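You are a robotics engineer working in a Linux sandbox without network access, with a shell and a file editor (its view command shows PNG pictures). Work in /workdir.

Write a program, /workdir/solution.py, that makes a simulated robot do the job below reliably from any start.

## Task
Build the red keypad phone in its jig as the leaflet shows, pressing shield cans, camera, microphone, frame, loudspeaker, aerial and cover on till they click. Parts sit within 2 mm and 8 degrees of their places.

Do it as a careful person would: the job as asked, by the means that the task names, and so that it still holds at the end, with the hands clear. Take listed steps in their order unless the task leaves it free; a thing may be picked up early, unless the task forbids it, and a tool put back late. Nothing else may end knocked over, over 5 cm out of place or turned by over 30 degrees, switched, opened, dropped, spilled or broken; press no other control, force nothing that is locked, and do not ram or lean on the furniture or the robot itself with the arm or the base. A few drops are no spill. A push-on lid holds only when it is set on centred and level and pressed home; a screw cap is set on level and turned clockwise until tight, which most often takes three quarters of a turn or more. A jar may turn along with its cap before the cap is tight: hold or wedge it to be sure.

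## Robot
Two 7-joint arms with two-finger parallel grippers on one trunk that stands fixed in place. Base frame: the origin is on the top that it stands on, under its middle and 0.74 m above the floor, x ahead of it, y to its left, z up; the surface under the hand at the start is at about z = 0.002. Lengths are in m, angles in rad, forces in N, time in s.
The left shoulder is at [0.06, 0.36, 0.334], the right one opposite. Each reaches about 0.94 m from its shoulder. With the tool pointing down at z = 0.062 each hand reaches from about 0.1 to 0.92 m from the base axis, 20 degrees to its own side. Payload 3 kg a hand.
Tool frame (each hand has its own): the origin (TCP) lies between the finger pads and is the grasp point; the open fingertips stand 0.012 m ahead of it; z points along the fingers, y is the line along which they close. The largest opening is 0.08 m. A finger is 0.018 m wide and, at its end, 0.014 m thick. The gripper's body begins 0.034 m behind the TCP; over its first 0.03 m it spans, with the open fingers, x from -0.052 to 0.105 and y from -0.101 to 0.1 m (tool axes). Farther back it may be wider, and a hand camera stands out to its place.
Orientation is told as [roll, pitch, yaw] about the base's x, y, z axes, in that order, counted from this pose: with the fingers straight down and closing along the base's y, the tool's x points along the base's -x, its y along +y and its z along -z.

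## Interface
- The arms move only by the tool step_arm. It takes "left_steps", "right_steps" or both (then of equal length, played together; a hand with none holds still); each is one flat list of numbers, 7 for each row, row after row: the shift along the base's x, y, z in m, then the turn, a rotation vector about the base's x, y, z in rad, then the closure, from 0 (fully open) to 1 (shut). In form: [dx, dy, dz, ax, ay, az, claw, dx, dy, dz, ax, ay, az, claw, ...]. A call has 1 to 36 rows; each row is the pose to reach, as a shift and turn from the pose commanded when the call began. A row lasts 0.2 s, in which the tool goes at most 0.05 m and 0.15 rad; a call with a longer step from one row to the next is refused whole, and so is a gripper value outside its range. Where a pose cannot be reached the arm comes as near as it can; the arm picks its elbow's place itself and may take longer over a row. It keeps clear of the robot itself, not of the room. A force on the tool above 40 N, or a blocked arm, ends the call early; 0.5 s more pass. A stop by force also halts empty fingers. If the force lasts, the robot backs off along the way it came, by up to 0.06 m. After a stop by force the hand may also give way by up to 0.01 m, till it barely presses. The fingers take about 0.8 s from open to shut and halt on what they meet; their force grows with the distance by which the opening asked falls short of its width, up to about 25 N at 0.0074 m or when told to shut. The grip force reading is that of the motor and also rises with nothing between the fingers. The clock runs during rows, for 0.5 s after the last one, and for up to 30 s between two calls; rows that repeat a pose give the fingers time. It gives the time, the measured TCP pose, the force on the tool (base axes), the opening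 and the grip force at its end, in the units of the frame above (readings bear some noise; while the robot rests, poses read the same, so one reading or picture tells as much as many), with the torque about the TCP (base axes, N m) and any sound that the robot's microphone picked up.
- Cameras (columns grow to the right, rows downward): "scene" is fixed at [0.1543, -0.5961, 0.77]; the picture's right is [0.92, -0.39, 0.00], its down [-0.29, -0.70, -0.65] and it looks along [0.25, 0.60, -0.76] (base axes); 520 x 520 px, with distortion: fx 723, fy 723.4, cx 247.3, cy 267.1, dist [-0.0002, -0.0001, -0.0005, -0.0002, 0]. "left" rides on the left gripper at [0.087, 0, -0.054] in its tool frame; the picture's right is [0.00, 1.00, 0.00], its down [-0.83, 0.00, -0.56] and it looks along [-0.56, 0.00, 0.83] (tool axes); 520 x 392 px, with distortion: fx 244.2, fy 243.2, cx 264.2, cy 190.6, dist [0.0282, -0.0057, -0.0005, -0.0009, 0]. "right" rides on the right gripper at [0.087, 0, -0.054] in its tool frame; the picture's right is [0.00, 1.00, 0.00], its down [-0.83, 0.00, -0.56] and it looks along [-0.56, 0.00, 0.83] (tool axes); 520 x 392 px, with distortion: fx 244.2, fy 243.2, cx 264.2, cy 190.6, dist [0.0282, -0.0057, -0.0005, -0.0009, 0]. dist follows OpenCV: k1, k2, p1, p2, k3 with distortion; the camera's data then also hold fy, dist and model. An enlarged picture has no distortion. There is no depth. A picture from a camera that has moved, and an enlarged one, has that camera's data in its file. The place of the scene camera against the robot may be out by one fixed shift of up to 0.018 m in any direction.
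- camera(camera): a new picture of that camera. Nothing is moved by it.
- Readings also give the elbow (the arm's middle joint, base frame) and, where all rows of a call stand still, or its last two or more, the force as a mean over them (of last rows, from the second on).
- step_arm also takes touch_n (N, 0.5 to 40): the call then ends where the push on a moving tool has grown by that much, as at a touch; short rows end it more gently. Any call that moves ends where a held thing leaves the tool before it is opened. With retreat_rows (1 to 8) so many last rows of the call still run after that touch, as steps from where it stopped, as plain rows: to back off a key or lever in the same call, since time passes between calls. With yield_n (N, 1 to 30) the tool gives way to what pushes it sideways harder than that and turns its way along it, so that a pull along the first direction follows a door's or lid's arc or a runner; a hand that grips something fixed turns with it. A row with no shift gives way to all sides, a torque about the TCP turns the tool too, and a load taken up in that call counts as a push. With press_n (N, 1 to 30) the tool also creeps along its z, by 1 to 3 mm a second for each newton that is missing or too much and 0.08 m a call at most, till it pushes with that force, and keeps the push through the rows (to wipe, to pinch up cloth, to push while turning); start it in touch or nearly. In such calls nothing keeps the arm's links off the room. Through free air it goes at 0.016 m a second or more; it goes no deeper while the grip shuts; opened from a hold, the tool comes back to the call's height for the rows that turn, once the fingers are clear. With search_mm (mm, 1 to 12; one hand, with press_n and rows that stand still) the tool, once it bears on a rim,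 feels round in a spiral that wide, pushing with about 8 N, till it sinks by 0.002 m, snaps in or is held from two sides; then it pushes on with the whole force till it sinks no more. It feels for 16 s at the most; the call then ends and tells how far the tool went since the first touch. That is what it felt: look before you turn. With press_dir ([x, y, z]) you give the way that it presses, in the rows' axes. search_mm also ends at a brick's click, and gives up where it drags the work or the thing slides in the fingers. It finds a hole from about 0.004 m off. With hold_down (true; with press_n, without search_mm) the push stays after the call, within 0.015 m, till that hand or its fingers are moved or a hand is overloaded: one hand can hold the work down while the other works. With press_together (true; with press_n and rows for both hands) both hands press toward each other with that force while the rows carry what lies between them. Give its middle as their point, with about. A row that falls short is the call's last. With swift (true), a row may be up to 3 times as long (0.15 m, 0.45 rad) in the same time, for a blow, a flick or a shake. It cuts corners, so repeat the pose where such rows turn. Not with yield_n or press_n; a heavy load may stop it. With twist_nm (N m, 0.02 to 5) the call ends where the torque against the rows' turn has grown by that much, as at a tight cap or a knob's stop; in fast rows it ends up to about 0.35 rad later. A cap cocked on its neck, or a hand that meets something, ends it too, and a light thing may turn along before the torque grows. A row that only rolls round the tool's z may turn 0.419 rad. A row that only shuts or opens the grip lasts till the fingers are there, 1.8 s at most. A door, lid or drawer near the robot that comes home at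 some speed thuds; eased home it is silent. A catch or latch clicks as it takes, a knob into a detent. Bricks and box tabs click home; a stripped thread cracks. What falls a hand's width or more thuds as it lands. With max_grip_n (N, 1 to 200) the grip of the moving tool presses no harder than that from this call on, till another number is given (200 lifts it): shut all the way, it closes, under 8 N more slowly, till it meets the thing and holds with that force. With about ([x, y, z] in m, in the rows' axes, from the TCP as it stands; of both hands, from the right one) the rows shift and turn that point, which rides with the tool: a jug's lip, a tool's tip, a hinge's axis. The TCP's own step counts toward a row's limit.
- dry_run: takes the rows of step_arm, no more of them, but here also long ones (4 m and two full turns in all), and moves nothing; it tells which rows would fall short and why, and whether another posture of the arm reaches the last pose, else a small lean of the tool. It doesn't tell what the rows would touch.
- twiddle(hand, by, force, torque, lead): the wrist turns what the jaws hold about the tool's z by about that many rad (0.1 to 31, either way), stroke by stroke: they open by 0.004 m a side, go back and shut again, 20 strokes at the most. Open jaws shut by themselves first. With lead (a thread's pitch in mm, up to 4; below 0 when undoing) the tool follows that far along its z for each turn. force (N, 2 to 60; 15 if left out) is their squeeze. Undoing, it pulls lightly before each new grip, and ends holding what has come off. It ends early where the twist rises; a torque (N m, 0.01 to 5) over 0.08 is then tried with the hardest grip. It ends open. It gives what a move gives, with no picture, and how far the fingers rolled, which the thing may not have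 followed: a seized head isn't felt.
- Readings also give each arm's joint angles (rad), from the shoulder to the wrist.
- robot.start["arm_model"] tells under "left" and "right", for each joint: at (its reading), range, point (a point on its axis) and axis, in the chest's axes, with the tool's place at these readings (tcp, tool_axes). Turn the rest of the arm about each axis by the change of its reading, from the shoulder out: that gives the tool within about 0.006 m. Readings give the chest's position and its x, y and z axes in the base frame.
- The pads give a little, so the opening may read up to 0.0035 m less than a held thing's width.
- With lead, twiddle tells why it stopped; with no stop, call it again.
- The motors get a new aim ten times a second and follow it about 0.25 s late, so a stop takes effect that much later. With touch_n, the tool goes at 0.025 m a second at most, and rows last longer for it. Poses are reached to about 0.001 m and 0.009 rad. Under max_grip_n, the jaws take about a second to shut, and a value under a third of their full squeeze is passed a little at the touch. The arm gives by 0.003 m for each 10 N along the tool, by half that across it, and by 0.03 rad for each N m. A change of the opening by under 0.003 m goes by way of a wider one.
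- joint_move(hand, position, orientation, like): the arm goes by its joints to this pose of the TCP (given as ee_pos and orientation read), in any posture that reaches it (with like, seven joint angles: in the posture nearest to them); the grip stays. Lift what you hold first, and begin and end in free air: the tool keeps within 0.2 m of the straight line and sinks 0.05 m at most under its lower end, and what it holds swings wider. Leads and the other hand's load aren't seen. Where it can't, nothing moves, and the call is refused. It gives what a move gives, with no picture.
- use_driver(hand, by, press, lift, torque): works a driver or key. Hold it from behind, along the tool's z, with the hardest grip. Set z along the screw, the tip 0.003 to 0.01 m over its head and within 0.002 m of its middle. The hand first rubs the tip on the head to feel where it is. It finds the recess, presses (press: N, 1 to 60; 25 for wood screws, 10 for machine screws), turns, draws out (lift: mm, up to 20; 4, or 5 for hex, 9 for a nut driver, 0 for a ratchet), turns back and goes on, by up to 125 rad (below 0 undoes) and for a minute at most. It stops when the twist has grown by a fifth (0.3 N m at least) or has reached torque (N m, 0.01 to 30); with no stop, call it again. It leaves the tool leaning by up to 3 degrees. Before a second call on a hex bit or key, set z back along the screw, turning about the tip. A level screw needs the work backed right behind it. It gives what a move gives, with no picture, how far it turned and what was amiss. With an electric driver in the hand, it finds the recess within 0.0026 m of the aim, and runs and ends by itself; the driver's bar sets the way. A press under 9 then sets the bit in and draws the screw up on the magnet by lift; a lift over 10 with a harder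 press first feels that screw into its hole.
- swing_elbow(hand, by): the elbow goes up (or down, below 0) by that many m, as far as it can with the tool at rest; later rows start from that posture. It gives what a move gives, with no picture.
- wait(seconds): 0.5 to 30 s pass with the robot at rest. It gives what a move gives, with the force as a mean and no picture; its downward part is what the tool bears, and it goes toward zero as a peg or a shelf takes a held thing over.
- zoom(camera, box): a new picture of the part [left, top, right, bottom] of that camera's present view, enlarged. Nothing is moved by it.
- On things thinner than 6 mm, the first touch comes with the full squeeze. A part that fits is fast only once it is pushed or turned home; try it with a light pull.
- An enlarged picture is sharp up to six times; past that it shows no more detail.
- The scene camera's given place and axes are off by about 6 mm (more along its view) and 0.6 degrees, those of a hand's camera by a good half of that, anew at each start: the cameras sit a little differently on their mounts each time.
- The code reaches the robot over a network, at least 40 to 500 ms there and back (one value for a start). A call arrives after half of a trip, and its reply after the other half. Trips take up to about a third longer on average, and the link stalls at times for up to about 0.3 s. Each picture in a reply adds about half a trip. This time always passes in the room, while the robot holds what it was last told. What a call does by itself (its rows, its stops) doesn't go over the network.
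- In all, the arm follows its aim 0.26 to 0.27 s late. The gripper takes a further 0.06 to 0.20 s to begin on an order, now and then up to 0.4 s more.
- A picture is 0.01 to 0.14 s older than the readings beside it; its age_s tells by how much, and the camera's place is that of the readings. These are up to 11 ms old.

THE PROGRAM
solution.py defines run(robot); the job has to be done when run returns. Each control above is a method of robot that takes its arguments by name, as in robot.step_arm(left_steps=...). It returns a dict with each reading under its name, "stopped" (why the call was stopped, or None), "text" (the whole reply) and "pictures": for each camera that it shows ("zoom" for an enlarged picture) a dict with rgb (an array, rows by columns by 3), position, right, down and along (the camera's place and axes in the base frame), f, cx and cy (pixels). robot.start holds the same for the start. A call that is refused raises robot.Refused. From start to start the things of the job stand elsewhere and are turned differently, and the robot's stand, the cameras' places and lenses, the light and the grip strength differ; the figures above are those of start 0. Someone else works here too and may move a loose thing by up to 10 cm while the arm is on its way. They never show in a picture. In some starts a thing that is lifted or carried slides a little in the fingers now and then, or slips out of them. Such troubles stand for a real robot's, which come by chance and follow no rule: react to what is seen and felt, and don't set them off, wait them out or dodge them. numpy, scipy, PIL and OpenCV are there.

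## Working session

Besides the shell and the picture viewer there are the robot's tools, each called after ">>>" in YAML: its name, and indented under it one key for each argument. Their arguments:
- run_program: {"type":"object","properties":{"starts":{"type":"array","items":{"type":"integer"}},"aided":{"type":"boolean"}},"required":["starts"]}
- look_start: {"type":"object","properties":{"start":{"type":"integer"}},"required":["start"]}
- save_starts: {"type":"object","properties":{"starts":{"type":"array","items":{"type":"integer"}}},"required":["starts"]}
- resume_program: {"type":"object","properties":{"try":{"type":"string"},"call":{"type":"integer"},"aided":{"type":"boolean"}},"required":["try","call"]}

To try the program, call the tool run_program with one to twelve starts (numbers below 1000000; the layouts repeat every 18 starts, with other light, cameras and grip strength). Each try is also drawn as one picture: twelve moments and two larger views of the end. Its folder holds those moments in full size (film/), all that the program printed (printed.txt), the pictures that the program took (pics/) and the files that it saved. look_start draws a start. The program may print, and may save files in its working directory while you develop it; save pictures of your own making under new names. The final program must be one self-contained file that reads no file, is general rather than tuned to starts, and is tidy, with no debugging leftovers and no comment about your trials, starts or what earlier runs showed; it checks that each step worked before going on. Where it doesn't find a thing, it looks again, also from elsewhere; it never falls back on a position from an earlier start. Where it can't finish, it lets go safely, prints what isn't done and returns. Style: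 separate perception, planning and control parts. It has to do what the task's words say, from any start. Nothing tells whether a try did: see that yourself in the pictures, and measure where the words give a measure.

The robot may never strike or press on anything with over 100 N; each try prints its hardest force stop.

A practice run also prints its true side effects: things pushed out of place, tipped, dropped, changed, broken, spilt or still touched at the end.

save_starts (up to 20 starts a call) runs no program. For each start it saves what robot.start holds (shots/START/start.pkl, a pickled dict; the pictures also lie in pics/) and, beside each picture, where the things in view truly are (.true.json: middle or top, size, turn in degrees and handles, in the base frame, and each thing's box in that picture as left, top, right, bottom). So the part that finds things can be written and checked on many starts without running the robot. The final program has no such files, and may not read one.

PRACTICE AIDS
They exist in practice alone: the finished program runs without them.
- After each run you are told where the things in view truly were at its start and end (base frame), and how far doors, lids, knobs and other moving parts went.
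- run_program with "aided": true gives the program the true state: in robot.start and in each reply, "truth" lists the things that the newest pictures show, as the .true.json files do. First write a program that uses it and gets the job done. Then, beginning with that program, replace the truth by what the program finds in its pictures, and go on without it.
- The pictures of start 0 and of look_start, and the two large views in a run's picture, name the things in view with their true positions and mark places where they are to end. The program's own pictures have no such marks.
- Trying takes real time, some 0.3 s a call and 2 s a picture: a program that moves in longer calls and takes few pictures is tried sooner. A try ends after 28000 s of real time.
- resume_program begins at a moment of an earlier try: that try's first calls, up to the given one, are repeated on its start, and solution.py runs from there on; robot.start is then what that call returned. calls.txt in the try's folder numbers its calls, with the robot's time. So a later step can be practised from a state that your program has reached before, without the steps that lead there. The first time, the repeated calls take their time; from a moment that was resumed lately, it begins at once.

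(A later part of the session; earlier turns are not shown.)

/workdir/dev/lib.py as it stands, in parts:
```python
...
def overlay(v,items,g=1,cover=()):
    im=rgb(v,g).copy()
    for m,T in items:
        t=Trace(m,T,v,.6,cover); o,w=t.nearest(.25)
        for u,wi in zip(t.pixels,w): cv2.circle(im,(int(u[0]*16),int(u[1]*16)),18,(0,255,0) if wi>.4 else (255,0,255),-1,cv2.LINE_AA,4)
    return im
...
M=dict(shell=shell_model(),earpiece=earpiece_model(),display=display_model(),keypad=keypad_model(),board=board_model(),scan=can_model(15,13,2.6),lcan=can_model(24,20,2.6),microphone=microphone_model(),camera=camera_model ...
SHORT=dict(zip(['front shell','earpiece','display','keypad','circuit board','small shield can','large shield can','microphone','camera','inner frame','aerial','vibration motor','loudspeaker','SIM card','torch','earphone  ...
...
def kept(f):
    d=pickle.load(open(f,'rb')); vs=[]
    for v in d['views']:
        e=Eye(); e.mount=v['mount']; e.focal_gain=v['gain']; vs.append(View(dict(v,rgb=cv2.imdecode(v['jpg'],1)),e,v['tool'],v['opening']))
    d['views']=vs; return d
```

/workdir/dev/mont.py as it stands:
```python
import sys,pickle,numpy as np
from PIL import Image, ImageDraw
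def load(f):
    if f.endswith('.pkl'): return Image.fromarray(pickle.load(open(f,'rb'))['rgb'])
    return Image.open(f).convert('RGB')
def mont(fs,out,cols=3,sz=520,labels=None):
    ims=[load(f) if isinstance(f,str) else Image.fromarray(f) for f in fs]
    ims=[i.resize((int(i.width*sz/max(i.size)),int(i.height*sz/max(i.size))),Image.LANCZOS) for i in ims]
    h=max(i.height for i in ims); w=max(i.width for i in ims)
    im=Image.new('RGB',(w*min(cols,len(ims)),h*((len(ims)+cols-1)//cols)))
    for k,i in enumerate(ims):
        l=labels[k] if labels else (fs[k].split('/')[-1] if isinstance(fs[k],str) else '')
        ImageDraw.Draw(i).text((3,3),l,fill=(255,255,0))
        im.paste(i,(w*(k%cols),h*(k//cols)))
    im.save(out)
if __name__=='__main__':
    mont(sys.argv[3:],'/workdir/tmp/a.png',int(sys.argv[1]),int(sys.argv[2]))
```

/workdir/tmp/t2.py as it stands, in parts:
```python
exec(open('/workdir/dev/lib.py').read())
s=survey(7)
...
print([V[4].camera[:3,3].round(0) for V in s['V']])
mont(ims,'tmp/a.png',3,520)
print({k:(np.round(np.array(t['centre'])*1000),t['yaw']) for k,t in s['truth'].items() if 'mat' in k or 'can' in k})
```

```bash
cd /workdir
grep -v -E "^ +(held|host|low|press|before|release)|^refused" runs/045_start4/printed.txt | cut -c1-200 | head -120
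```

```text
calibrated left 10 ('264.86 370.15 2.00 yaw -89.9 tilt 0.0', 'sup 0.78') [ 0.5  -1.96 -3.3 ] [-1.42  2.18 -1.71] 1.0002 [0.16 0.12 0.11]
calibrated right 5 ('264.88 370.84 2.00 yaw -90.5 tilt 0.0', 'sup 0.78') [-1.87  0.67 -3.38] [1.41 0.01 5.48] 1.0041 [0.16 0.16 0.16]
== front shell clock 128.3
 -- try front shell true [452 708   6] yaw 133.0 tilt 0 call 104 real 166
  plan front shell 451.65 708.52 2.00 yaw 133.0 tilt 0.0 direct ('left', 0, 'cost 3.7 open 59 turn 0', '0.00 0.00 13.80 yaw -90.0 tilt 0.0')
   steep 0.44 ['0.59', '0.22'] -0.57 -0.11 0.00 yaw 0.0 tilt 0.0
   found 452.06 708.20 2.09 yaw 133.0 tilt 0.2 sup 0.82 like 0.96
  plan front shell 452.08 708.27 2.00 yaw 133.0 tilt 0.0 direct ('left', 0, 'cost 2.2 open 59 turn 0', '0.00 0.00 13.80 yaw -90.0 tilt 0.0')
   RESULT front shell [ 0.84  0.25 -0.  ] [0.02 0.33 0.66] misfit 1.29 0.17 sup 0.79 like 0.89
    touch z 16.90 F 2.2
    drag z 16.70 F 1.5
 -- try front shell true [265 370  16] yaw -90.0 tilt 0 call 163 real 247
   RESULT front shell [0.68 0.23 0.18] [-0.03  0.07  0.65] misfit 1.11 0.24 sup 0.83 like 0.98
== earpiece clock 237.3
 -- try earpiece true [193 270  15] yaw -75.0 tilt 0 call 170 real 255
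  plan earpiece 192.72 269.77 13.10 yaw -74.5 tilt 0.0 aside ('left', 0, 'cost 9.7 open 21 turn 0', '0.00 5.46 10.72 yaw 90.0 tilt 48.0')
   steep 0.74 ['0.81', '0.09'] 0.16 0.12 0.00 yaw 179.5 tilt 0.0
   found 192.74 269.59 13.48 yaw -75.1 tilt 0.2 sup 0.87 like 0.84
  plan earpiece 192.47 270.06 13.10 yaw -75.0 tilt 0.0 aside ('left', 0, 'cost 9.7 open 21 turn 0', '0.00 5.46 10.72 yaw 90.0 tilt 48.0')
 -- try earpiece true [313 290   4] yaw -80.0 tilt 0 call 213 real 293
  plan earpiece 314.38 290.24 7.52 yaw -90.0 tilt 18.9 direct ('left', 0, 'cost 5.6 open 20 turn 0', '0.00 -4.80 12.90 yaw -90.0 tilt 0.0')
   steep 0.22 ['0.56'] -0.23 -0.65 0.21 yaw -169.6 tilt 18.9
   found 312.69 290.34 2.31 yaw -79.6 tilt 1.5 sup 0.80 like 0.99
  plan earpiece 312.35 290.23 2.00 yaw -79.7 tilt 0.0 direct ('left', 0, 'cost 5.3 open 20 turn 0', '0.00 -4.80 12.90 yaw -90.0 tilt 0.0')
   RESULT earpiece [-0.17  0.19 -0.07] [0.3  0.15 0.09] misfit 0.25 -0.04 sup 0.90 like 0.99
== display clock 340.1
 -- try display true [122 556  14] yaw -105.0 tilt 1 call 259 real 325
  plan display 122.44 555.89 13.10 yaw -105.2 tilt 0.0 direct ('left', 1, 'cost 8.4 open 64 turn 0', '0.00 0.00 13.00 yaw 0.0 tilt 0.0')
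   steep 0.64 ['0.72', '0.06', '0.05'] 0.22 0.08 -0.00 yaw -0.2 tilt 0.0
   found 122.40 555.46 12.74 yaw -105.1 tilt 0.9 sup 0.89 like 0.98
  plan display 122.32 555.67 13.10 yaw -105.6 tilt 0.0 direct ('left', 1, 'cost 8.4 open 64 turn 0', '0.00 0.00 13.00 yaw 0.0 tilt 0.0')
   RESULT display [0.19 0.09 0.18] [ 0.38 -0.1  -0.08] misfit 0.23 0.41 sup 0.91 like 0.96
== keypad clock 392.0
 -- try keypad true [107 477  15] yaw -98.0 tilt 1 call 313 real 358
  plan keypad 107.15 477.86 13.10 yaw -98.2 tilt 0.0 aside ('left', 1, 'cost 16.9 open 53 turn 0', '-17.02 0.00 13.67 yaw 0.0 tilt 26.0')
   steep 0.69 ['0.79', '0.17', '0.03'] -0.05 0.35 -0.00 yaw -0.1 tilt 0.0
   found 107.08 477.29 12.26 yaw -98.1 tilt 0.9 sup 0.91 like 1.00
  plan keypad 107.17 478.51 13.10 yaw -98.6 tilt 0.0 aside ('left', 1, 'cost 16.9 open 53 turn 0', '-17.02 0.00 13.67 yaw 0.0 tilt 26.0')
the keypad has moved
 -- try keypad true [107 477  15] yaw -98.0 tilt 1 call 328 real 377
  plan keypad 107.17 478.51 13.10 yaw -98.6 tilt 0.0 aside ('left', 1, 'cost 20.1 open 53 turn 0', '-21.15 0.00 12.87 yaw 180.0 tilt 44.0')
   steep 0.73 ['0.81', '0.17', '0.06'] 1.75 0.03 -0.00 yaw 0.5 tilt 0.0
   found 106.55 476.95 12.28 yaw -98.2 tilt 0.8 sup 0.91 like 1.00
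  plan keypad 107.69 477.57 13.10 yaw -98.5 tilt 0.0 aside ('left', 1, 'cost 20.4 open 53 turn 0', '-21.15 0.00 12.87 yaw 180.0 tilt 44.0')
 -- try keypad true [240 471   4] yaw -90.0 tilt 0 call 375 real 414
  plan keypad 239.42 469.97 10.32 yaw -89.6 tilt 17.4 aside ('left', 1, 'cost 9.1 open 53 turn 0', '1.61 0.50 13.57 yaw 179.6 tilt 17.4')
   steep 0.09 ['0.24'] 1.09 1.23 0.28 yaw -0.5 tilt 17.4
   found 239.76 471.56 1.99 yaw -90.1 tilt 0.1 sup 0.86 like 1.00
  plan keypad 239.93 471.48 2.00 yaw -90.1 tilt 0.0 direct ('left', 0, 'cost 12.5 open 55 turn 0', '0.00 0.00 15.00 yaw -90.0 tilt 0.0')
   RESULT keypad [ 0.33 -0.58 -0.17] [ 0.17 -0.06  0.18] misfit 0.73 -0.08 sup 0.96 like 0.99
== circuit board clock 536.3
 -- try circuit board true [138 636  15] yaw -99.0 tilt 1 call 427 real 457
  plan circuit board 138.22 636.26 13.10 yaw -99.2 tilt 0.0 direct ('left', 0, 'cost 5.4 open 55 turn 0', '0.00 0.00 11.80 yaw -90.0 tilt 0.0')
   steep 0.64 ['0.67', '0.10', '0.04'] 0.15 0.33 -0.00 yaw -0.4 tilt 0.0
   found 138.42 635.99 13.08 yaw -99.1 tilt 0.9 sup 0.88 like 0.94
  plan circuit board 137.98 636.00 13.10 yaw -99.1 tilt 0.0 direct ('left', 0, 'cost 5.4 open 55 turn 0', '0.00 0.00 11.80 yaw -90.0 tilt 0.0')
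   RESULT circuit board [-0.06 -0.4   0.07] [-0.24 -0.16 -0.05] misfit 0.43 0.39 sup 0.84 like 0.91
== small shield can clock 596.9
 -- try small shield can true [217 179  12] yaw -75.0 tilt 0 call 475 real 496
  plan small shield can 216.88 179.19 11.30 yaw -75.2 tilt 0.0 direct ('left', 1, 'cost 4.1 open 18 turn 0', '0.00 0.00 12.70 yaw 180.0 tilt 0.0')
   steep 0.80 ['0.79', '0.15', '0.11'] 0.27 -0.58 -0.00 yaw 0.2 tilt 0.0
   found 216.36 178.98 10.93 yaw -74.9 tilt 0.6 sup 0.91 like 0.98
  plan small shield can 216.61 178.82 11.30 yaw -75.1 tilt 0.0 direct ('left', 1, 'cost 4.1 open 18 turn 0', '0.00 0.00 12.70 yaw 180.0 tilt 0.0')
   RESULT small shield can [0.07 0.38 1.16] [-0.06 -0.06  0.2 ] misfit 0.40 1.18 sup 0.89 like 1.00
      heard snap at call 525 step_arm
   RESULT small shield can [0.09 0.21 0.14] [-0.01  0.08  0.21] misfit 0.25 0.15 sup 0.89 like 0.99
== large shield can clock 662.3
 -- try large shield can true [144  90   6] yaw -41.0 tilt 19 call 534 real 544
  plan large shield can 143.47 90.02 2.00 yaw -41.1 tilt 0.0 aside None
   steep 0.18 ['0.49', '0.07', '0.06'] 1.35 0.38 0.00 yaw -179.8 tilt 0.0
   found 144.00 90.37 4.76 yaw -42.6 tilt 19.3 sup 0.86 like 0.99
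  plan large shield can 144.00 90.37 4.76 yaw -42.6 tilt 19.3 aside None
  slide to 147.01 69.27 4.76 yaw -105.6 tilt 0.0
    touch z 8.20 F 2.1
    drag z 5.50 F 0.7
 -- try large shield can true [149  80   4] yaw -67.0 tilt 10 call 549 real 583
  plan large shield can 147.01 69.27 4.76 yaw -105.6 tilt 0.0 direct ('left', 1, 'cost 7.4 open 25 turn 0', '0.00 0.00 12.80 yaw 0.0 tilt 0.0')
   steep 0.00 ['0.67', '0.07', '0.07'] -11.34 -1.13 -0.00 yaw -142.3 tilt 0.0
   found 149.37 80.56 2.99 yaw -67.1 tilt 10.3 sup 0.74 like 1.00
  plan large shield can 149.37 80.56 2.99 yaw -67.1 tilt 10.3 aside ('left', 0, 'cost 15.1 open 30 turn 0', '-0.00 -1.04 14.07 yaw -90.0 tilt 6.2')
the large shield can is not in the fingers
 -- try large shield can true [149  81   2] yaw -69.0 tilt 6 call 583 real 626
  plan large shield can 149.37 80.56 2.99 yaw -67.1 tilt 10.3 aside ('left', 0, 'cost 19.1 open 30 turn 0', '-0.00 -1.04 14.07 yaw -90.0 tilt 6.2')
   steep 0.41 ['0.67', '0.08', '0.08'] -0.40 0.04 -0.06 yaw 178.7 tilt 10.3
   found 149.03 80.67 1.21 yaw -68.4 tilt 6.7 sup 0.88 like 1.00
  plan large shield can 149.03 80.67 1.21 yaw -68.4 tilt 6.7 aside None
  slide to 149.59 79.28 1.21 yaw -68.4 tilt 0.0
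    touch z 5.10 F 3.6
    drag z 4.60 F 1.6
 -- try large shield can true [149  80   2] yaw -68.0 tilt 6 call 598 real 662
  plan large shield can 149.59 79.28 1.21 yaw -68.4 tilt 0.0 aside None
   steep 0.74 ['0.83', '0.11', '0.11'] -1.34 -0.15 -0.00 yaw -179.9 tilt 0.0
   found 149.24 80.53 0.69 yaw -68.0 tilt 6.0 sup 0.92 like 0.97
  plan large shield can 149.24 80.53 0.69 yaw -68.0 tilt 6.0 aside None
  slide to 150.09 74.40 0.69 yaw -96.7 tilt 0.0
    touch z 4.20 F 2.5
    drag z 4.20 F 3.1
 -- try large shield can true [150  80   2] yaw -75.0 tilt 6 call 618 real 692
  plan large shield can 150.09 74.40 0.69 yaw -96.7 tilt 0.0 direct ('left', 1, 'cost 11.3 open 25 turn 180', '-5.00 0.00 12.80 yaw 0.0 tilt 0.0')
   steep 0.01 ['0.85', '0.21', '0.09'] -5.99 -1.04 -0.00 yaw -157.2 tilt 0.0
   found 149.97 80.45 1.07 yaw -74.4 tilt 5.7 sup 0.89 like 1.00
  plan large shield can 149.97 80.45 1.07 yaw -74.4 tilt 5.7 aside ('left', 1, 'cost 27.3 open 26 turn 0', '-1.38 0.61 14.32 yaw 179.2 tilt 30.1')
      stopped stopped in row 2 (left hand): the force on the tool passed its limit at 40 N (the readings are from after the stop); the commanded pose is now the measured one at call 647 step_arm
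the large shield can is not in the fingers
 -- try large shield can true [150  80   2] yaw -75.0 tilt 6 call 650 real 718
  plan large shield can 149.97 80.45 1.07 yaw -74.4 tilt 5.7 aside ('left', 1, 'cost 29.6 open 26 turn 0', '-1.38 0.61 14.32 yaw 179.2 tilt 30.1')
   steep 0.64 ['0.77', '0.21', '0.11'] 0.40 -0.07 0.00 yaw -179.5 tilt 5.7
   found 150.13 80.16 1.18 yaw -74.4 tilt 5.6 sup 0.84 like 1.00
  plan large shield can 150.13 80.16 1.18 yaw -74.4 tilt 5.6 aside ('left', 1, 'cost 29.7 open 26 turn 0', '-1.38 0.60 14.19 yaw 179.2 tilt 30.1')
      stopped stopped (left hand): the force on the tool passed its limit at 40 N (the readings are from after the stop); the commanded pose is now the measured one at call 671 joint_move
stopped (left hand): the force on the tool passed its limit at 40 N (the readings are from after the stop); the commanded pose is now the measured one
 -- try large shield can true [150  80   2] yaw -75.0 tilt 6 call 673 real 834
  plan large shield can 150.13 80.16 1.18 yaw -74.4 tilt 5.6 aside None
   steep 0.73 ['0.84', '0.13', '0.11'] -0.26 -0.08 0.01 yaw 179.9 tilt 5.6
   found 150.19 80.36 1.14 yaw -74.3 tilt 5.5 sup 0.91 like 0.98
  plan large shield can 150.19 80.36 1.14 yaw -74.3 tilt 5.5 aside None
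  slide to 147.08 74.81 1.14 yaw -97.3 tilt 0.0
    touch z 4.10 F 3.3
    drag z 4.10 F 1.1
 -- try large shield can true [150  79   2] yaw -81.0 tilt 6 call 689 real 866
```

```bash
cd /workdir && sed -n '/== large shield/,$p' runs/045_start7/printed.txt | cut -c1-200 | uniq -c | head -70; grep -E "^==|-- try|^the |^stopped|slide|drag" runs/045_start11/printed.txt | cut -c1-150
```

```text
      1 == large shield can clock 549.0
      1  -- try large shield can true [142 276   1] yaw 36.0 tilt 0 call 440 real 467
      1   plan large shield can 142.78 276.30 2.00 yaw -143.9 tilt 0.0 aside None
      1    steep 0.51 ['0.51'] 0.30 0.79 -0.00 yaw -179.7 tilt 0.0
      1    found 142.00 276.02 -0.14 yaw -143.5 tilt 0.2 sup 0.83 like 1.00
      1   plan large shield can 142.06 275.84 -0.00 yaw -143.4 tilt 0.0 aside None
      1   tow ('left', '137.84 227.62 17.26 yaw -15.6 tilt 44.1') [ 31.48 -32.16   0.  ]
      1     touch z 5.30 F 1.1
      1     drag z 2.70 F 4.6
      1  -- try large shield can true [144 275   1] yaw 36.0 tilt 0 call 459 real 501
      1   plan large shield can 173.54 243.69 -0.00 yaw -143.4 tilt 0.0 direct ('left', 0, 'cost 12.9 open 29 turn 180', '0.00 -5.00 12.80 yaw 90.0 tilt 0.0')
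      1    steep 0.00 ['0.05'] 5.25 -22.44 0.00 yaw 179.5 tilt 0.0
      1   plan large shield can 144.73 275.69 2.00 yaw -143.7 tilt 0.0 aside ('left', 0, 'cost 18.6 open 30 turn 0', '0.00 7.07 11.89 yaw -90.0 tilt 26.0')
      1 the left hand finds no way
      1  -- try large shield can true [144 275   1] yaw 36.0 tilt 0 call 478 real 531
      1   plan large shield can 144.73 275.69 2.00 yaw -143.7 tilt 0.0 aside ('left', 0, 'cost 18.6 open 30 turn 0', '0.00 7.07 11.89 yaw -90.0 tilt 26.0')
      1 the left hand finds no way
      1  -- try large shield can true [144 275   1] yaw 36.0 tilt 0 call 478 real 544
      1   plan large shield can 144.73 275.69 2.00 yaw -143.7 tilt 0.0 aside ('left', 0, 'cost 18.6 open 30 turn 0', '0.00 7.07 11.89 yaw -90.0 tilt 26.0')
      1 the left hand finds no way
      1  -- try large shield can true [144 275   1] yaw 36.0 tilt 0 call 478 real 558
      1   plan large shield can 144.73 275.69 2.00 yaw -143.7 tilt 0.0 aside ('left', 0, 'cost 18.6 open 30 turn 0', '0.00 7.07 11.89 yaw -90.0 tilt 26.0')
      1 the left hand finds no way
      1  -- try large shield can true [144 275   1] yaw 36.0 tilt 0 call 478 real 574
      1   plan large shield can 144.73 275.69 2.00 yaw -143.7 tilt 0.0 aside ('left', 0, 'cost 18.6 open 30 turn 0', '0.00 7.07 11.89 yaw -90.0 tilt 26.0')
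      1    steep 0.46 ['0.53', '0.07', '0.04'] 0.87 1.68 -0.00 yaw -180.0 tilt 0.0
      1    found 144.03 274.54 -0.33 yaw -143.6 tilt 0.4 sup 0.74 like 1.00
      1   plan large shield can 144.42 274.47 -0.00 yaw -143.7 tilt 0.0 aside ('left', 0, 'cost 23.4 open 30 turn 0', '0.00 7.07 13.89 yaw -90.0 tilt 26.0')
     16 refused
      1 the left hand finds no way
      1  -- try large shield can true [144 275   1] yaw 36.0 tilt 0 call 501 real 631
      1   plan large shield can 144.42 274.47 -0.00 yaw -143.7 tilt 0.0 aside ('left', 0, 'cost 29.7 open 30 turn 0', '0.00 7.07 13.89 yaw -90.0 tilt 26.0')
      5 refused
      1    steep 0.56 ['0.61', '0.10', '0.04'] -0.18 -0.32 0.00 yaw 179.9 tilt 0.0
      1    found 144.20 274.86 -0.32 yaw -143.9 tilt 0.3 sup 0.72 like 1.00
      1   plan large shield can 144.46 274.52 -0.00 yaw -143.6 tilt 0.0 aside ('left', 0, 'cost 29.7 open 30 turn 0', '0.00 7.07 13.89 yaw -90.0 tilt 26.0')
      8 refused
      1 the left hand finds no way
      1  -- try large shield can true [144 275   1] yaw 36.0 tilt 0 call 521 real 693
      1   plan large shield can 144.46 274.52 -0.00 yaw -143.6 tilt 0.0 aside None
      1 the left hand finds no way
      1  -- try large shield can true [144 275   1] yaw 36.0 tilt 0 call 521 real 718
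      1   plan large shield can 144.46 274.52 -0.00 yaw -143.6 tilt 0.0 aside None
      1    steep 0.64 ['0.74', '0.10', '0.09'] 0.44 -0.32 -0.00 yaw -179.9 tilt 0.0
      1    found 143.98 274.59 -0.05 yaw -143.3 tilt 0.5 sup 0.82 like 0.99
      1   plan large shield can 144.13 274.76 -0.00 yaw -143.5 tilt 0.0 aside None
      1   tow ('right', '140.19 226.51 17.26 yaw -15.3 tilt 44.1') [ 31.67 -31.97   0.  ]
      1     touch z 5.20 F 3.0
      1     drag z 2.80 F 2.1
      1  -- try large shield can true [150 270   1] yaw 34.0 tilt 0 call 538 real 776
      1   plan large shield can 175.80 242.79 -0.00 yaw -143.5 tilt 0.0 direct ('left', 0, 'cost 13.9 open 29 turn 180', '0.00 -5.00 12.80 yaw 90.0 tilt 0.0')
      1    steep 0.00 ['0.09', '0.05'] 4.54 -35.66 -0.00 yaw 178.0 tilt 0.0
      1   plan large shield can 150.64 270.88 2.00 yaw -145.6 tilt 0.0 aside ('left', 0, 'cost 21.3 open 30 turn 0', '0.00 11.20 11.49 yaw 90.0 tilt 44.0')
      1    steep 0.41 ['0.63', '0.09', '0.09'] 1.19 1.36 -0.00 yaw 179.9 tilt 0.0
      1    found 149.88 270.30 -0.65 yaw -145.6 tilt 0.1 sup 0.78 like 0.96
      1   plan large shield can 149.91 269.42 -0.00 yaw -145.7 tilt 0.0 aside ('left', 0, 'cost 24.2 open 30 turn 0', '0.00 11.20 13.49 yaw 90.0 tilt 44.0')
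     14 refused
      1    before grip [-0.47 -0.8   0.  ] sup 0.94 F 0.0
      1 the large shield can is not in the fingers
      1  -- try large shield can true [150 270   1] yaw 34.0 tilt 0 call 594 real 877
      1   plan large shield can 149.91 269.42 -0.00 yaw -145.7 tilt 0.0 aside ('left', 0, 'cost 28.2 open 30 turn 0', '0.00 11.20 13.49 yaw 90.0 tilt 44.0')
      1    steep 0.43 ['0.64', '0.09', '0.07'] -0.66 -0.52 -0.00 yaw -179.8 tilt 0.0
      1    found 150.01 270.10 -0.42 yaw -145.6 tilt 0.5 sup 0.78 like 0.99
      1   plan large shield can 150.61 270.09 -0.00 yaw -145.5 tilt 0.0 aside ('left', 0, 'cost 28.2 open 30 turn 0', '0.00 11.20 13.49 yaw 90.0 tilt 44.0')
     14 refused
      1    before grip [ 0.51 -0.29  0.  ] sup 0.94 F 0.0
      1 the large shield can is not in the fingers
      1  -- try large shield can true [150 270   1] yaw 34.0 tilt 0 call 627 real 919
      1   plan large shield can 150.61 270.09 -0.00 yaw -145.5 tilt 0.0 aside ('left', 0, 'cost 29.9 open 30 turn 0', '0.00 7.07 13.89 yaw -90.0 tilt 26.0')
      1    steep 0.58 ['0.61', '0.10', '0.04'] 0.27 -0.25 0.00 yaw 179.9 tilt 0.0
== front shell clock 136.9
 -- try front shell true [484 356   6] yaw -133.0 tilt 0 call 116 real 182
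 -- try front shell true [484 356   6] yaw -133.0 tilt 0 call 158 real 232
== earpiece clock 246.1
 -- try earpiece true [ 318 -105   15] yaw -112.0 tilt 0 call 192 real 268
== display clock 296.5
 -- try display true [261 260  15] yaw -110.0 tilt 0 call 246 real 303
the SIM card is not in the fingers
 -- try display true [261 260  15] yaw -109.0 tilt 0 call 276 real 339
 -- try display true [261 260  15] yaw -109.0 tilt 0 call 289 real 377
the left hand finds no way
 -- try display true [261 260  15] yaw -109.0 tilt 0 call 323 real 424
  slide to 242.37 267.45 14.91 yaw -19.2 tilt 0.0
    drag z 16.10 F 0.5
 -- try display true [261 260  15] yaw -109.0 tilt 0 call 344 real 459
 -- try display true [261 260  15] yaw -109.0 tilt 0 call 352 real 486
the SIM card is not in the fingers
 -- try display true [262 260  15] yaw -108.0 tilt 0 call 383 real 531
 -- try display true [262 260  15] yaw -108.0 tilt 0 call 405 real 597
the SIM card is not in the fingers
 -- try display true [262 261  15] yaw -109.0 tilt 0 call 437 real 651
 -- try display true [262 261  15] yaw -109.0 tilt 0 call 452 real 701
 -- try display true [262 261  15] yaw -109.0 tilt 0 call 527 real 794
== keypad clock 1003.0
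 -- try keypad true [239 184  15] yaw -103.0 tilt 0 call 565 real 818
== circuit board clock 1040.0
 -- try circuit board true [283 339  15] yaw -104.0 tilt 0 call 598 real 841
== small shield can clock 1077.8
 -- try small shield can true [ 282 -192   12] yaw -112.0 tilt 0 call 631 real 865
== large shield can clock 1148.0
 -- try large shield can true [346 126   3] yaw 90.0 tilt 0 call 695 real 920
== microphone clock 1207.6
 -- try microphone true [277 -84  14] yaw -112.0 tilt 0 call 755 real 967
== camera clock 1268.5
 -- try camera true [ 266 -231   16] yaw -112.0 tilt 0 call 807 real 1011
== inner frame clock 1331.8
 -- try inner frame true [427 101   5] yaw 8.0 tilt 0 call 862 real 1062
== aerial clock 1390.1
 -- try aerial true [ 208 -125   15] yaw -112.0 tilt 0 call 908 real 1106
== vibration motor clock 1453.0
 -- try vibration motor true [ 240 -172   15] yaw -112.0 tilt 0 call 962 real 1154
== loudspeaker clock 1496.0
 -- try loudspeaker true [ 259 -126   16] yaw -112.0 tilt 0 call 998 real 1184
== SIM card clock 1566.5
 -- try SIM card true [360 185   2] yaw 3.0 tilt 0 call 1065 real 1234
== torch clock 1606.8
 -- try torch true [232 -67  16] yaw -112.0 tilt 0 call 1105 real 1260
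== earphone jack clock 1640.0
 -- try earphone jack true [ 224 -213   16] yaw -112.0 tilt 0 call 1138 real 1283
== battery clock 1699.2
 -- try battery true [ 416 -224    6] yaw 123.0 tilt 0 call 1190 real 1322
== back cover clock 1735.5
 -- try back cover None call 1223 real 1348
```

```bash
cd /workdir && grep -v -E "^ +(held|host|low|press|before|release)|^refused" runs/045_start4/printed.txt | cut -c1-200 | sed -n 121,185p; echo ======; sed -n '/== display/,/== keypad/p' runs/045_start11/printed.txt | cut -c1-190 | uniq | head -90; ls runs/045_start11 | grep -i -E "sim|displ"
```

```text
  plan large shield can 147.08 74.81 1.14 yaw -97.3 tilt 0.0 direct ('left', 1, 'cost 9.5 open 25 turn 180', '0.00 0.00 12.80 yaw 0.0 tilt 0.0')
   steep 0.02 ['0.80', '0.16', '0.07'] -5.08 2.36 -0.00 yaw -163.6 tilt 0.0
   found 150.34 79.75 0.39 yaw -81.3 tilt 6.1 sup 0.90 like 0.99
  plan large shield can 150.34 79.75 0.39 yaw -81.3 tilt 6.1 aside None
  slide to 149.76 73.59 0.39 yaw -98.5 tilt 0.0
    touch z 4.40 F 3.0
    drag z 4.40 F 0.7
 -- try large shield can true [150  79   2] yaw -87.0 tilt 6 call 704 real 924
  plan large shield can 149.76 73.59 0.39 yaw -98.5 tilt 0.0 direct ('left', 1, 'cost 9.2 open 25 turn 180', '0.00 0.00 12.80 yaw 0.0 tilt 0.0')
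   steep 0.06 ['0.84', '0.22', '0.13'] -5.41 -0.22 -0.00 yaw -167.4 tilt 0.0
   found 150.52 78.90 0.90 yaw -86.5 tilt 6.1 sup 0.90 like 1.00
  plan large shield can 150.52 78.90 0.90 yaw -86.5 tilt 6.1 aside ('left', 1, 'cost 20.8 open 26 turn 0', '6.60 1.31 13.24 yaw 178.4 tilt 30.6')
      stopped stopped (left hand): the force on the tool passed its limit at 40 N (the readings are from after the stop); the commanded pose is now the measured one at call 731 joint_move
stopped (left hand): the force on the tool passed its limit at 40 N (the readings are from after the stop); the commanded pose is now the measured one
 -- try large shield can true [150  79   2] yaw -87.0 tilt 6 call 733 real 946
  plan large shield can 150.52 78.90 0.90 yaw -86.5 tilt 6.1 aside ('left', 1, 'cost 24.8 open 26 turn 0', '6.60 1.31 13.24 yaw 178.4 tilt 30.6')
   steep 0.67 ['0.82', '0.24', '0.12'] 0.06 -0.36 0.04 yaw -179.5 tilt 6.1
   found 150.40 78.72 0.87 yaw -86.4 tilt 6.1 sup 0.85 like 1.00
  plan large shield can 150.40 78.72 0.87 yaw -86.4 tilt 6.1 aside ('left', 1, 'cost 24.9 open 26 turn 0', '6.60 1.31 13.27 yaw 178.4 tilt 30.6')
 -- try large shield can true [300 455   3] yaw -90.0 tilt 0 call 775 real 994
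  plan large shield can 300.41 454.87 5.18 yaw -90.1 tilt 11.3 direct ('left', 1, 'cost 5.1 open 25 turn 0', '-5.00 0.00 12.80 yaw 0.0 tilt 0.0')
   steep 0.29 ['0.71'] 0.10 -0.80 0.04 yaw -179.9 tilt 11.3
   found 299.63 454.22 1.81 yaw -89.8 tilt 0.3 sup 0.92 like 1.00
  plan large shield can 299.70 454.40 2.00 yaw -89.8 tilt 0.0 direct ('left', 1, 'cost 4.3 open 25 turn 0', '-5.00 0.00 12.80 yaw 180.0 tilt 0.0')
   RESULT large shield can [-0.04  0.01  1.17] [-0.15 -0.01  0.03] misfit 0.04 1.20 sup 0.91 like 0.99
      heard snap at call 833 step_arm
   RESULT large shield can [-0.    0.15 -0.06] [0.12 0.12 0.1 ] misfit 0.16 -0.02 sup 0.87 like 1.00
== microphone clock 1294.2
 -- try microphone true [147 262  14] yaw -75.0 tilt 0 call 842 real 1058
  plan microphone 146.89 262.25 13.10 yaw -75.9 tilt 0.0 aside ('left', 1, 'cost 18.3 open 13 turn 0', '0.45 -0.00 11.27 yaw 180.0 tilt 26.0')
   steep 0.00 ['0.80'] -8.50 3.36 -0.00 yaw 89.4 tilt 0.0
   found 148.24 271.24 13.18 yaw -76.9 tilt 1.6 sup 0.90 like 0.91
  plan microphone 148.21 271.34 13.10 yaw -76.8 tilt 0.0 aside ('left', 1, 'cost 21.5 open 13 turn 0', '0.45 -0.00 11.27 yaw 180.0 tilt 26.0')
the left hand finds no way
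 -- try microphone true [148 271  14] yaw -77.0 tilt 0 call 864 real 1108
  plan microphone 148.21 271.34 13.10 yaw -76.8 tilt 0.0 aside ('left', 1, 'cost 27.9 open 13 turn 0', '0.45 -0.00 11.27 yaw 180.0 tilt 26.0')
   steep 0.62 ['0.77'] 0.52 -0.10 -0.00 yaw 90.2 tilt 0.0
   found 148.37 270.70 13.53 yaw -76.4 tilt 1.0 sup 0.81 like 0.91
  plan microphone 148.07 271.44 13.10 yaw -77.1 tilt 0.0 aside ('left', 1, 'cost 28.0 open 13 turn 0', '0.45 -0.00 11.27 yaw 180.0 tilt 26.0')
the left hand finds no way
 -- try microphone true [148 271  14] yaw -77.0 tilt 0 call 879 real 1151
  plan microphone 148.07 271.44 13.10 yaw -77.1 tilt 0.0 aside ('left', 1, 'cost 30.0 open 13 turn 0', '0.45 -0.00 11.27 yaw 180.0 tilt 26.0')
   steep 0.63 ['0.77'] 0.48 -0.44 -0.00 yaw 90.8 tilt 0.0
   found 148.13 270.71 13.50 yaw -76.8 tilt 1.8 sup 0.70 like 0.88
  plan microphone 148.45 271.33 13.10 yaw -77.1 tilt 0.0 aside ('left', 1, 'cost 29.8 open 13 turn 0', '0.45 -0.00 11.27 yaw 180.0 tilt 26.0')
the left hand finds no way
 -- try microphone true [148 271  14] yaw -77.0 tilt 0 call 885 real 1223
  plan microphone 148.45 271.33 13.10 yaw -77.1 tilt 0.0 aside None
   steep 0.58 ['0.74'] 0.10 -0.33 -0.00 yaw 90.6 tilt 0.0
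   found 148.20 271.09 13.28 yaw -76.2 tilt 1.5 sup 0.82 like 0.88
  plan microphone 148.05 271.52 13.10 yaw -76.6 tilt 0.0 aside None
  tow ('left', '194.07 277.34 30.06 yaw -75.2 tilt 44.1') [ 31.71 -31.93   0.  ]
    touch z 16.10 F 2.9
    drag z 8.60 F 0.8
 -- try microphone true [151 261   7] yaw 103.0 tilt 180 call 897 real 1469
  plan microphone 179.76 239.59 13.10 yaw -76.6 tilt 0.0 aside ('left', 0, 'cost 11.1 open 13 turn 0', '0.00 6.31 9.71 yaw 90.0 tilt 52.0')
   steep 0.00 [] 3.01 2.81 -0.00 yaw 0.4 tilt 0.0
the microphone is not to be seen
 -- try microphone true [151 261   7] yaw 103.0 tilt 180 call 944 real 1510
  plan microphone 179.76 239.59 13.10 yaw -76.6 tilt 0.0 aside ('left', 0, 'cost 11.1 open 13 turn 0', '0.00 6.31 9.71 yaw 90.0 tilt 52.0')
   steep 0.00 [] 3.92 3.73 -0.00 yaw 14.1 tilt 0.0
the microphone is not to be seen
 -- try microphone true [151 261   7] yaw 103.0 tilt 180 call 991 real 1559
  plan microphone 179.76 239.59 13.10 yaw -76.6 tilt 0.0 aside ('left', 0, 'cost 11.1 open 13 turn 0', '0.00 6.31 9.71 yaw 90.0 tilt 52.0')
   steep 0.00 [] 1.71 -3.77 0.00 yaw -6.1 tilt 0.0
======
== display clock 296.5
 -- try display true [261 260  15] yaw -110.0 tilt 0 call 246 real 303
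  plan SIM card 243.45 266.42 13.10 yaw -19.4 tilt 0.0 aside None
   steep 0.08 ['0.29', '0.07', '0.06'] 0.59 0.62 0.00 yaw 179.4 tilt 0.0
   found 243.52 266.67 15.57 yaw -18.7 tilt 9.7 sup 0.68 like 0.76
  plan SIM card 243.45 266.42 13.10 yaw -19.4 tilt 0.0 aside None
   steep 0.10 ['0.31', '0.07', '0.07'] 0.15 0.65 0.00 yaw 179.4 tilt 0.0
   found 243.24 267.38 15.28 yaw 161.7 tilt 6.3 sup 0.59 like 0.80
  plan SIM card 243.45 266.42 13.10 yaw -19.4 tilt 0.0 aside None
   steep 0.07 ['0.28', '0.07', '0.06'] 0.62 -0.40 0.00 yaw 179.4 tilt 0.0
   found 243.76 266.76 17.44 yaw 160.5 tilt 9.5 sup 0.62 like 0.76
  plan SIM card 243.76 266.76 17.44 yaw 160.5 tilt 9.5 aside ('left', 1, 'cost 10.4 open 31 turn 0', '-5.00 -2.03 10.11 yaw 0.0 tilt 9.5')
    touch z 16.30 F 1.2
   before grip [-1.11  1.08  0.  ] sup 0.43 F 1.2
the SIM card is not in the fingers
 -- try display true [261 260  15] yaw -109.0 tilt 0 call 276 real 339
  plan SIM card 243.76 266.76 17.44 yaw 160.5 tilt 9.5 aside ('left', 0, 'cost 11.3 open 21 turn 0', '0.00 0.80 11.81 yaw -90.0 tilt 4.8')
   steep 0.11 ['0.32', '0.07', '0.07'] 0.53 -0.29 -0.04 yaw -179.4 tilt 9.5
   found 243.62 267.13 15.08 yaw -19.3 tilt 4.7 sup 0.64 like 0.77
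  plan SIM card 243.76 266.76 17.44 yaw 160.5 tilt 9.5 aside ('left', 0, 'cost 11.3 open 21 turn 0', '0.00 0.80 11.81 yaw -90.0 tilt 4.8')
   steep 0.11 ['0.32', '0.07', '0.07'] -0.60 -0.36 -0.07 yaw -179.6 tilt 9.5
   found 240.74 267.98 13.37 yaw -17.4 tilt 23.5 sup 0.83 like 0.82
  plan SIM card 240.74 267.98 13.37 yaw -17.4 tilt 23.5 aside None
  tow None None
there is no way to grip the SIM card
 -- try display true [261 260  15] yaw -109.0 tilt 0 call 289 real 377
  plan SIM card 240.74 267.98 13.37 yaw -17.4 tilt 23.5 aside None
   steep 0.06 ['0.32', '0.07', '0.06'] 3.27 -0.68 1.32 yaw 178.4 tilt 23.5
   found 243.38 266.29 15.51 yaw 162.0 tilt 13.4 sup 0.70 like 0.78
  plan SIM card 240.74 267.98 13.37 yaw -17.4 tilt 23.5 aside None
   steep 0.05 ['0.29', '0.07', '0.07'] 2.99 -0.54 1.22 yaw 178.4 tilt 23.5
   found 243.20 267.05 15.05 yaw 162.5 tilt 6.4 sup 0.63 like 0.80
  plan SIM card 240.74 267.98 13.37 yaw -17.4 tilt 23.5 aside None
   steep 0.04 ['0.33', '0.07', '0.07'] 3.43 -1.47 1.31 yaw 178.4 tilt 23.5
   found 243.69 266.37 16.88 yaw 161.8 tilt 10.6 sup 0.59 like 0.83
  plan SIM card 243.69 266.37 16.88 yaw 161.8 tilt 10.6 aside ('left', 0, 'cost 14.8 open 21 turn 0', '0.00 -7.46 11.13 yaw -90.0 tilt 5.2')
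refused
the left hand finds no way
 -- try display true [261 260  15] yaw -109.0 tilt 0 call 323 real 424
  plan SIM card 243.69 266.37 16.88 yaw 161.8 tilt 10.6 aside ('left', 0, 'cost 15.3 open 21 turn 0', '0.00 -7.46 11.13 yaw 90.0 tilt 5.2')
   steep 0.19 ['0.25', '0.07', '0.06'] 0.21 0.59 0.12 yaw 179.3 tilt 10.6
   found 241.27 266.91 14.14 yaw -24.1 tilt 31.3 sup 0.62 like 0.80
  plan SIM card 243.69 266.37 16.88 yaw 161.8 tilt 10.6 aside ('left', 0, 'cost 15.3 open 21 turn 0', '0.00 -7.46 11.13 yaw 90.0 tilt 5.2')
   steep 0.14 ['0.31', '0.07', '0.07'] 0.18 -0.67 -0.12 yaw 179.2 tilt 10.6
   found 243.79 266.96 14.91 yaw -19.2 tilt 4.3 sup 0.70 like 0.78
  plan SIM card 243.79 266.96 14.91 yaw -19.2 tilt 4.3 aside None
  slide to 242.37 267.45 14.91 yaw -19.2 tilt 0.0
    touch z 16.20 F 0.5
    drag z 16.10 F 0.5
 -- try display true [261 260  15] yaw -109.0 tilt 0 call 344 real 459
  plan SIM card 242.37 267.45 14.91 yaw -19.2 tilt 0.0 aside ('left', 1, 'cost 12.7 open 30 turn 0', '0.00 0.00 12.79 yaw 180.0 tilt 0.0')
   steep 0.12 ['0.32', '0.07', '0.06'] 0.51 -0.29 0.00 yaw -179.7 tilt 0.0
   found 240.28 267.69 13.62 yaw 163.1 tilt 23.2 sup 0.76 like 0.84
  plan SIM card 240.28 267.69 13.62 yaw 163.1 tilt 23.2 aside None
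  tow None None
there is no way to grip the SIM card
 -- try display true [261 260  15] yaw -109.0 tilt 0 call 352 real 486
  plan SIM card 240.28 267.69 13.62 yaw 163.1 tilt 23.2 aside None
   steep 0.06 ['0.32', '0.07', '0.06'] -3.15 0.88 1.18 yaw -2.0 tilt 23.2
   found 242.90 265.88 15.28 yaw 161.8 tilt 16.6 sup 0.69 like 0.74
  plan SIM card 240.28 267.69 13.62 yaw 163.1 tilt 23.2 aside None
   steep 0.05 ['0.31', '0.07', '0.06'] -3.00 -0.08 1.24 yaw -2.1 tilt 23.2
   found 242.70 266.73 15.47 yaw 162.8 tilt 6.4 sup 0.56 like 0.82
  plan SIM card 240.28 267.69 13.62 yaw 163.1 tilt 23.2 aside None
   steep 0.05 ['0.32', '0.08', '0.06'] -3.26 1.46 1.15 yaw -2.0 tilt 23.2
   found 243.02 266.21 17.37 yaw 161.8 tilt 10.0 sup 0.61 like 0.81
  plan SIM card 243.02 266.21 17.37 yaw 161.8 tilt 10.0 aside ('left', 0, 'cost 13.1 open 21 turn 0', '0.00 0.83 12.01 yaw 90.0 tilt 4.9')
    touch z 17.00 F 2.4
   before grip [0.1  1.11 0.  ] sup 0.61 F 2.4
refused
the SIM card is not in the fingers
 -- try display true [262 260  15] yaw -108.0 tilt 0 call 383 real 531
  plan SIM card 243.02 266.21 17.37 yaw 161.8 tilt 10.0 aside ('left', 1, 'cost 16.6 open 31 turn 0', '-5.00 -2.11 10.11 yaw 0.0 tilt 9.9')
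   steep 0.10 ['0.32', '0.07', '0.07'] -1.54 -0.96 -0.21 yaw 179.7 tilt 10.0
   found 238.55 268.38 -2.56 yaw 67.6 tilt 9.6 sup 0.73 like 0.73
  plan SIM card 243.02 266.21 17.37 yaw 161.8 tilt 10.0 aside ('left', 1, 'cost 16.6 open 31 turn 0', '-5.00 -2.11 10.11 yaw 0.0 tilt 9.9')
   steep 0.23 ['0.32', '0.08', '0.06'] -0.96 0.36 0.04 yaw -0.3 tilt 10.0
   found 243.45 266.24 17.18 yaw 157.6 tilt 20.7 sup 0.55 like 0.75
  plan SIM card 243.02 266.21 17.37 yaw 161.8 tilt 10.0 aside ('left', 1, 'cost 16.6 open 31 turn 0', '-5.00 -2.11 10.11 yaw 0.0 tilt 9.9')
   steep 0.10 ['0.28', '0.07', '0.06'] -0.30 -0.98 -0.18 yaw 179.9 tilt 10.0
   found 243.55 267.11 14.51 yaw -17.0 tilt 8.0 sup 0.64 like 0.79
  plan SIM card 243.55 267.11 14.51 yaw -17.0 tilt 8.0 aside None
  tow None None
there is no way to grip the SIM card
 -- try display true [262 260  15] yaw -108.0 tilt 0 call 405 real 597
  plan SIM card 243.55 267.11 14.51 yaw -17.0 tilt 8.0 aside None
   steep 0.04 ['0.33', '0.07', '0.07'] 1.00 -0.71 0.05 yaw 178.5 tilt 8.0
   found 244.10 266.08 15.31 yaw 162.5 tilt 9.2 sup 0.75 like 0.73
  plan SIM card 243.55 267.11 14.51 yaw -17.0 tilt 8.0 aside None
   steep 0.07 ['0.33', '0.07', '0.07'] 0.54 -0.85 -0.01 yaw 178.5 tilt 8.0
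014_steep_SIM_card.pkl
015_found_SIM_card.pkl
016_found_SIM_card.pkl
017_steep_SIM_card.pkl
018_found_SIM_card.pkl
019_found_SIM_card.pkl
020_found_SIM_card.pkl
021_found_SIM_card.pkl
022_steep_SIM_card.pkl
023_found_SIM_card.pkl
024_found_SIM_card.pkl
025_steep_SIM_card.pkl
026_found_SIM_card.pkl
027_found_SIM_card.pkl
028_found_SIM_card.pkl
029_found_SIM_card.pkl
030_found_SIM_card.pkl
031_found_SIM_card.pkl
032_found_SIM_card.pkl
033_found_SIM_card.pkl
034_steep_SIM_card.pkl
035_found_SIM_card.pkl
036_found_SIM_card.pkl
037_found_SIM_card.pkl
038_steep_SIM_card.pkl
039_found_SIM_card.pkl
040_found_SIM_card.pkl
041_found_SIM_card.pkl
042_found_SIM_card.pkl
043_found_SIM_card.pkl
044_found_SIM_card.pkl
045_found_SIM_card.pkl
046_held_SIM_card.pkl
047_held_SIM_card.pkl
048_found_display.pkl
049_held_display.pkl
050_held_display.pkl
051_set_display.pkl
099_found_SIM_card.pkl
100_held_SIM_card.pkl
101_held_SIM_card.pkl
102_set_SIM_card.pkl
```

```bash
cd /workdir && cat > tmp/t8.py <<'EOF'
exec(open('/workdir/dev/lib.py').read())
ims=[]
for f in sys.argv[1:]:
    d=kept(glob.glob(f)[0]); n=[k for k in SHORT if k.replace(' ','_') in glob.glob(f)[0]][0]
    for v in d['views']: ims.append(overlay(v,[(M[SHORT[n]],d['result'])] if 'result' in d and 'held' not in f else []))
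mont(ims,'tmp/a.png',4,390)
EOF
python tmp/t8.py 'runs/045_start11/015*' 'runs/045_start11/021*' 'runs/045_start11/045*' 'runs/045_start11/099*'; grep -h -A3 '"sim card"' shots/11/pics/*.true.json | head; python - <<'EOF'
import pickle
for k in range(18):
    s=pickle.load(open(f'/workdir/surveys/{k}.pkl','rb'))['truth']
    t=s.get('sim card'); print(k, t and ([round(1000*x) for x in t['centre']],t['yaw'],t['tilt']), [(n,t['tilt']) for n,t in s.items() if t.get('tilt',0)>2])
EOF
```

```text
0 ([233, -184, 13], -91.0, 0) [('large shield can', 6)]
1 ([261, -226, 16], -87.0, 19) [('sim card', 19), ('large shield can', 15)]
2 ([195, -120, 13], -91.0, 0) [('large shield can', 11)]
3 ([218, -255, 13], -85.0, 0) []
4 ([133, 126, 13], -75.0, 0) [('large shield can', 19)]
5 ([241, -256, 13], -88.0, 0) [('large shield can', 11)]
6 ([210, -245, 13], -88.0, 0) [('large shield can', 13)]
7 ([250, 204, 13], -100.0, 0) []
8 ([229, -211, 13], -89.0, 0) []
9 ([223, -231, 13], -54.0, 0) [('large shield can', 7)]
10 ([277, -251, 13], -87.0, 0) []
11 ([184, -184, 13], -112.0, 0) []
12 ([254, 115, 13], -86.0, 0) [('large shield can', 42)]
13 ([253, -231, 13], -91.0, 0) []
14 ([262, -251, 13], -64.0, 0) [('large shield can', 16), ('microphone', 16)]
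15 ([258, -202, 13], -85.0, 0) [('large shield can', 32)]
16 ([264, -148, 13], -89.0, 0) []
17 ([236, -259, 13], -85.0, 0) []
```

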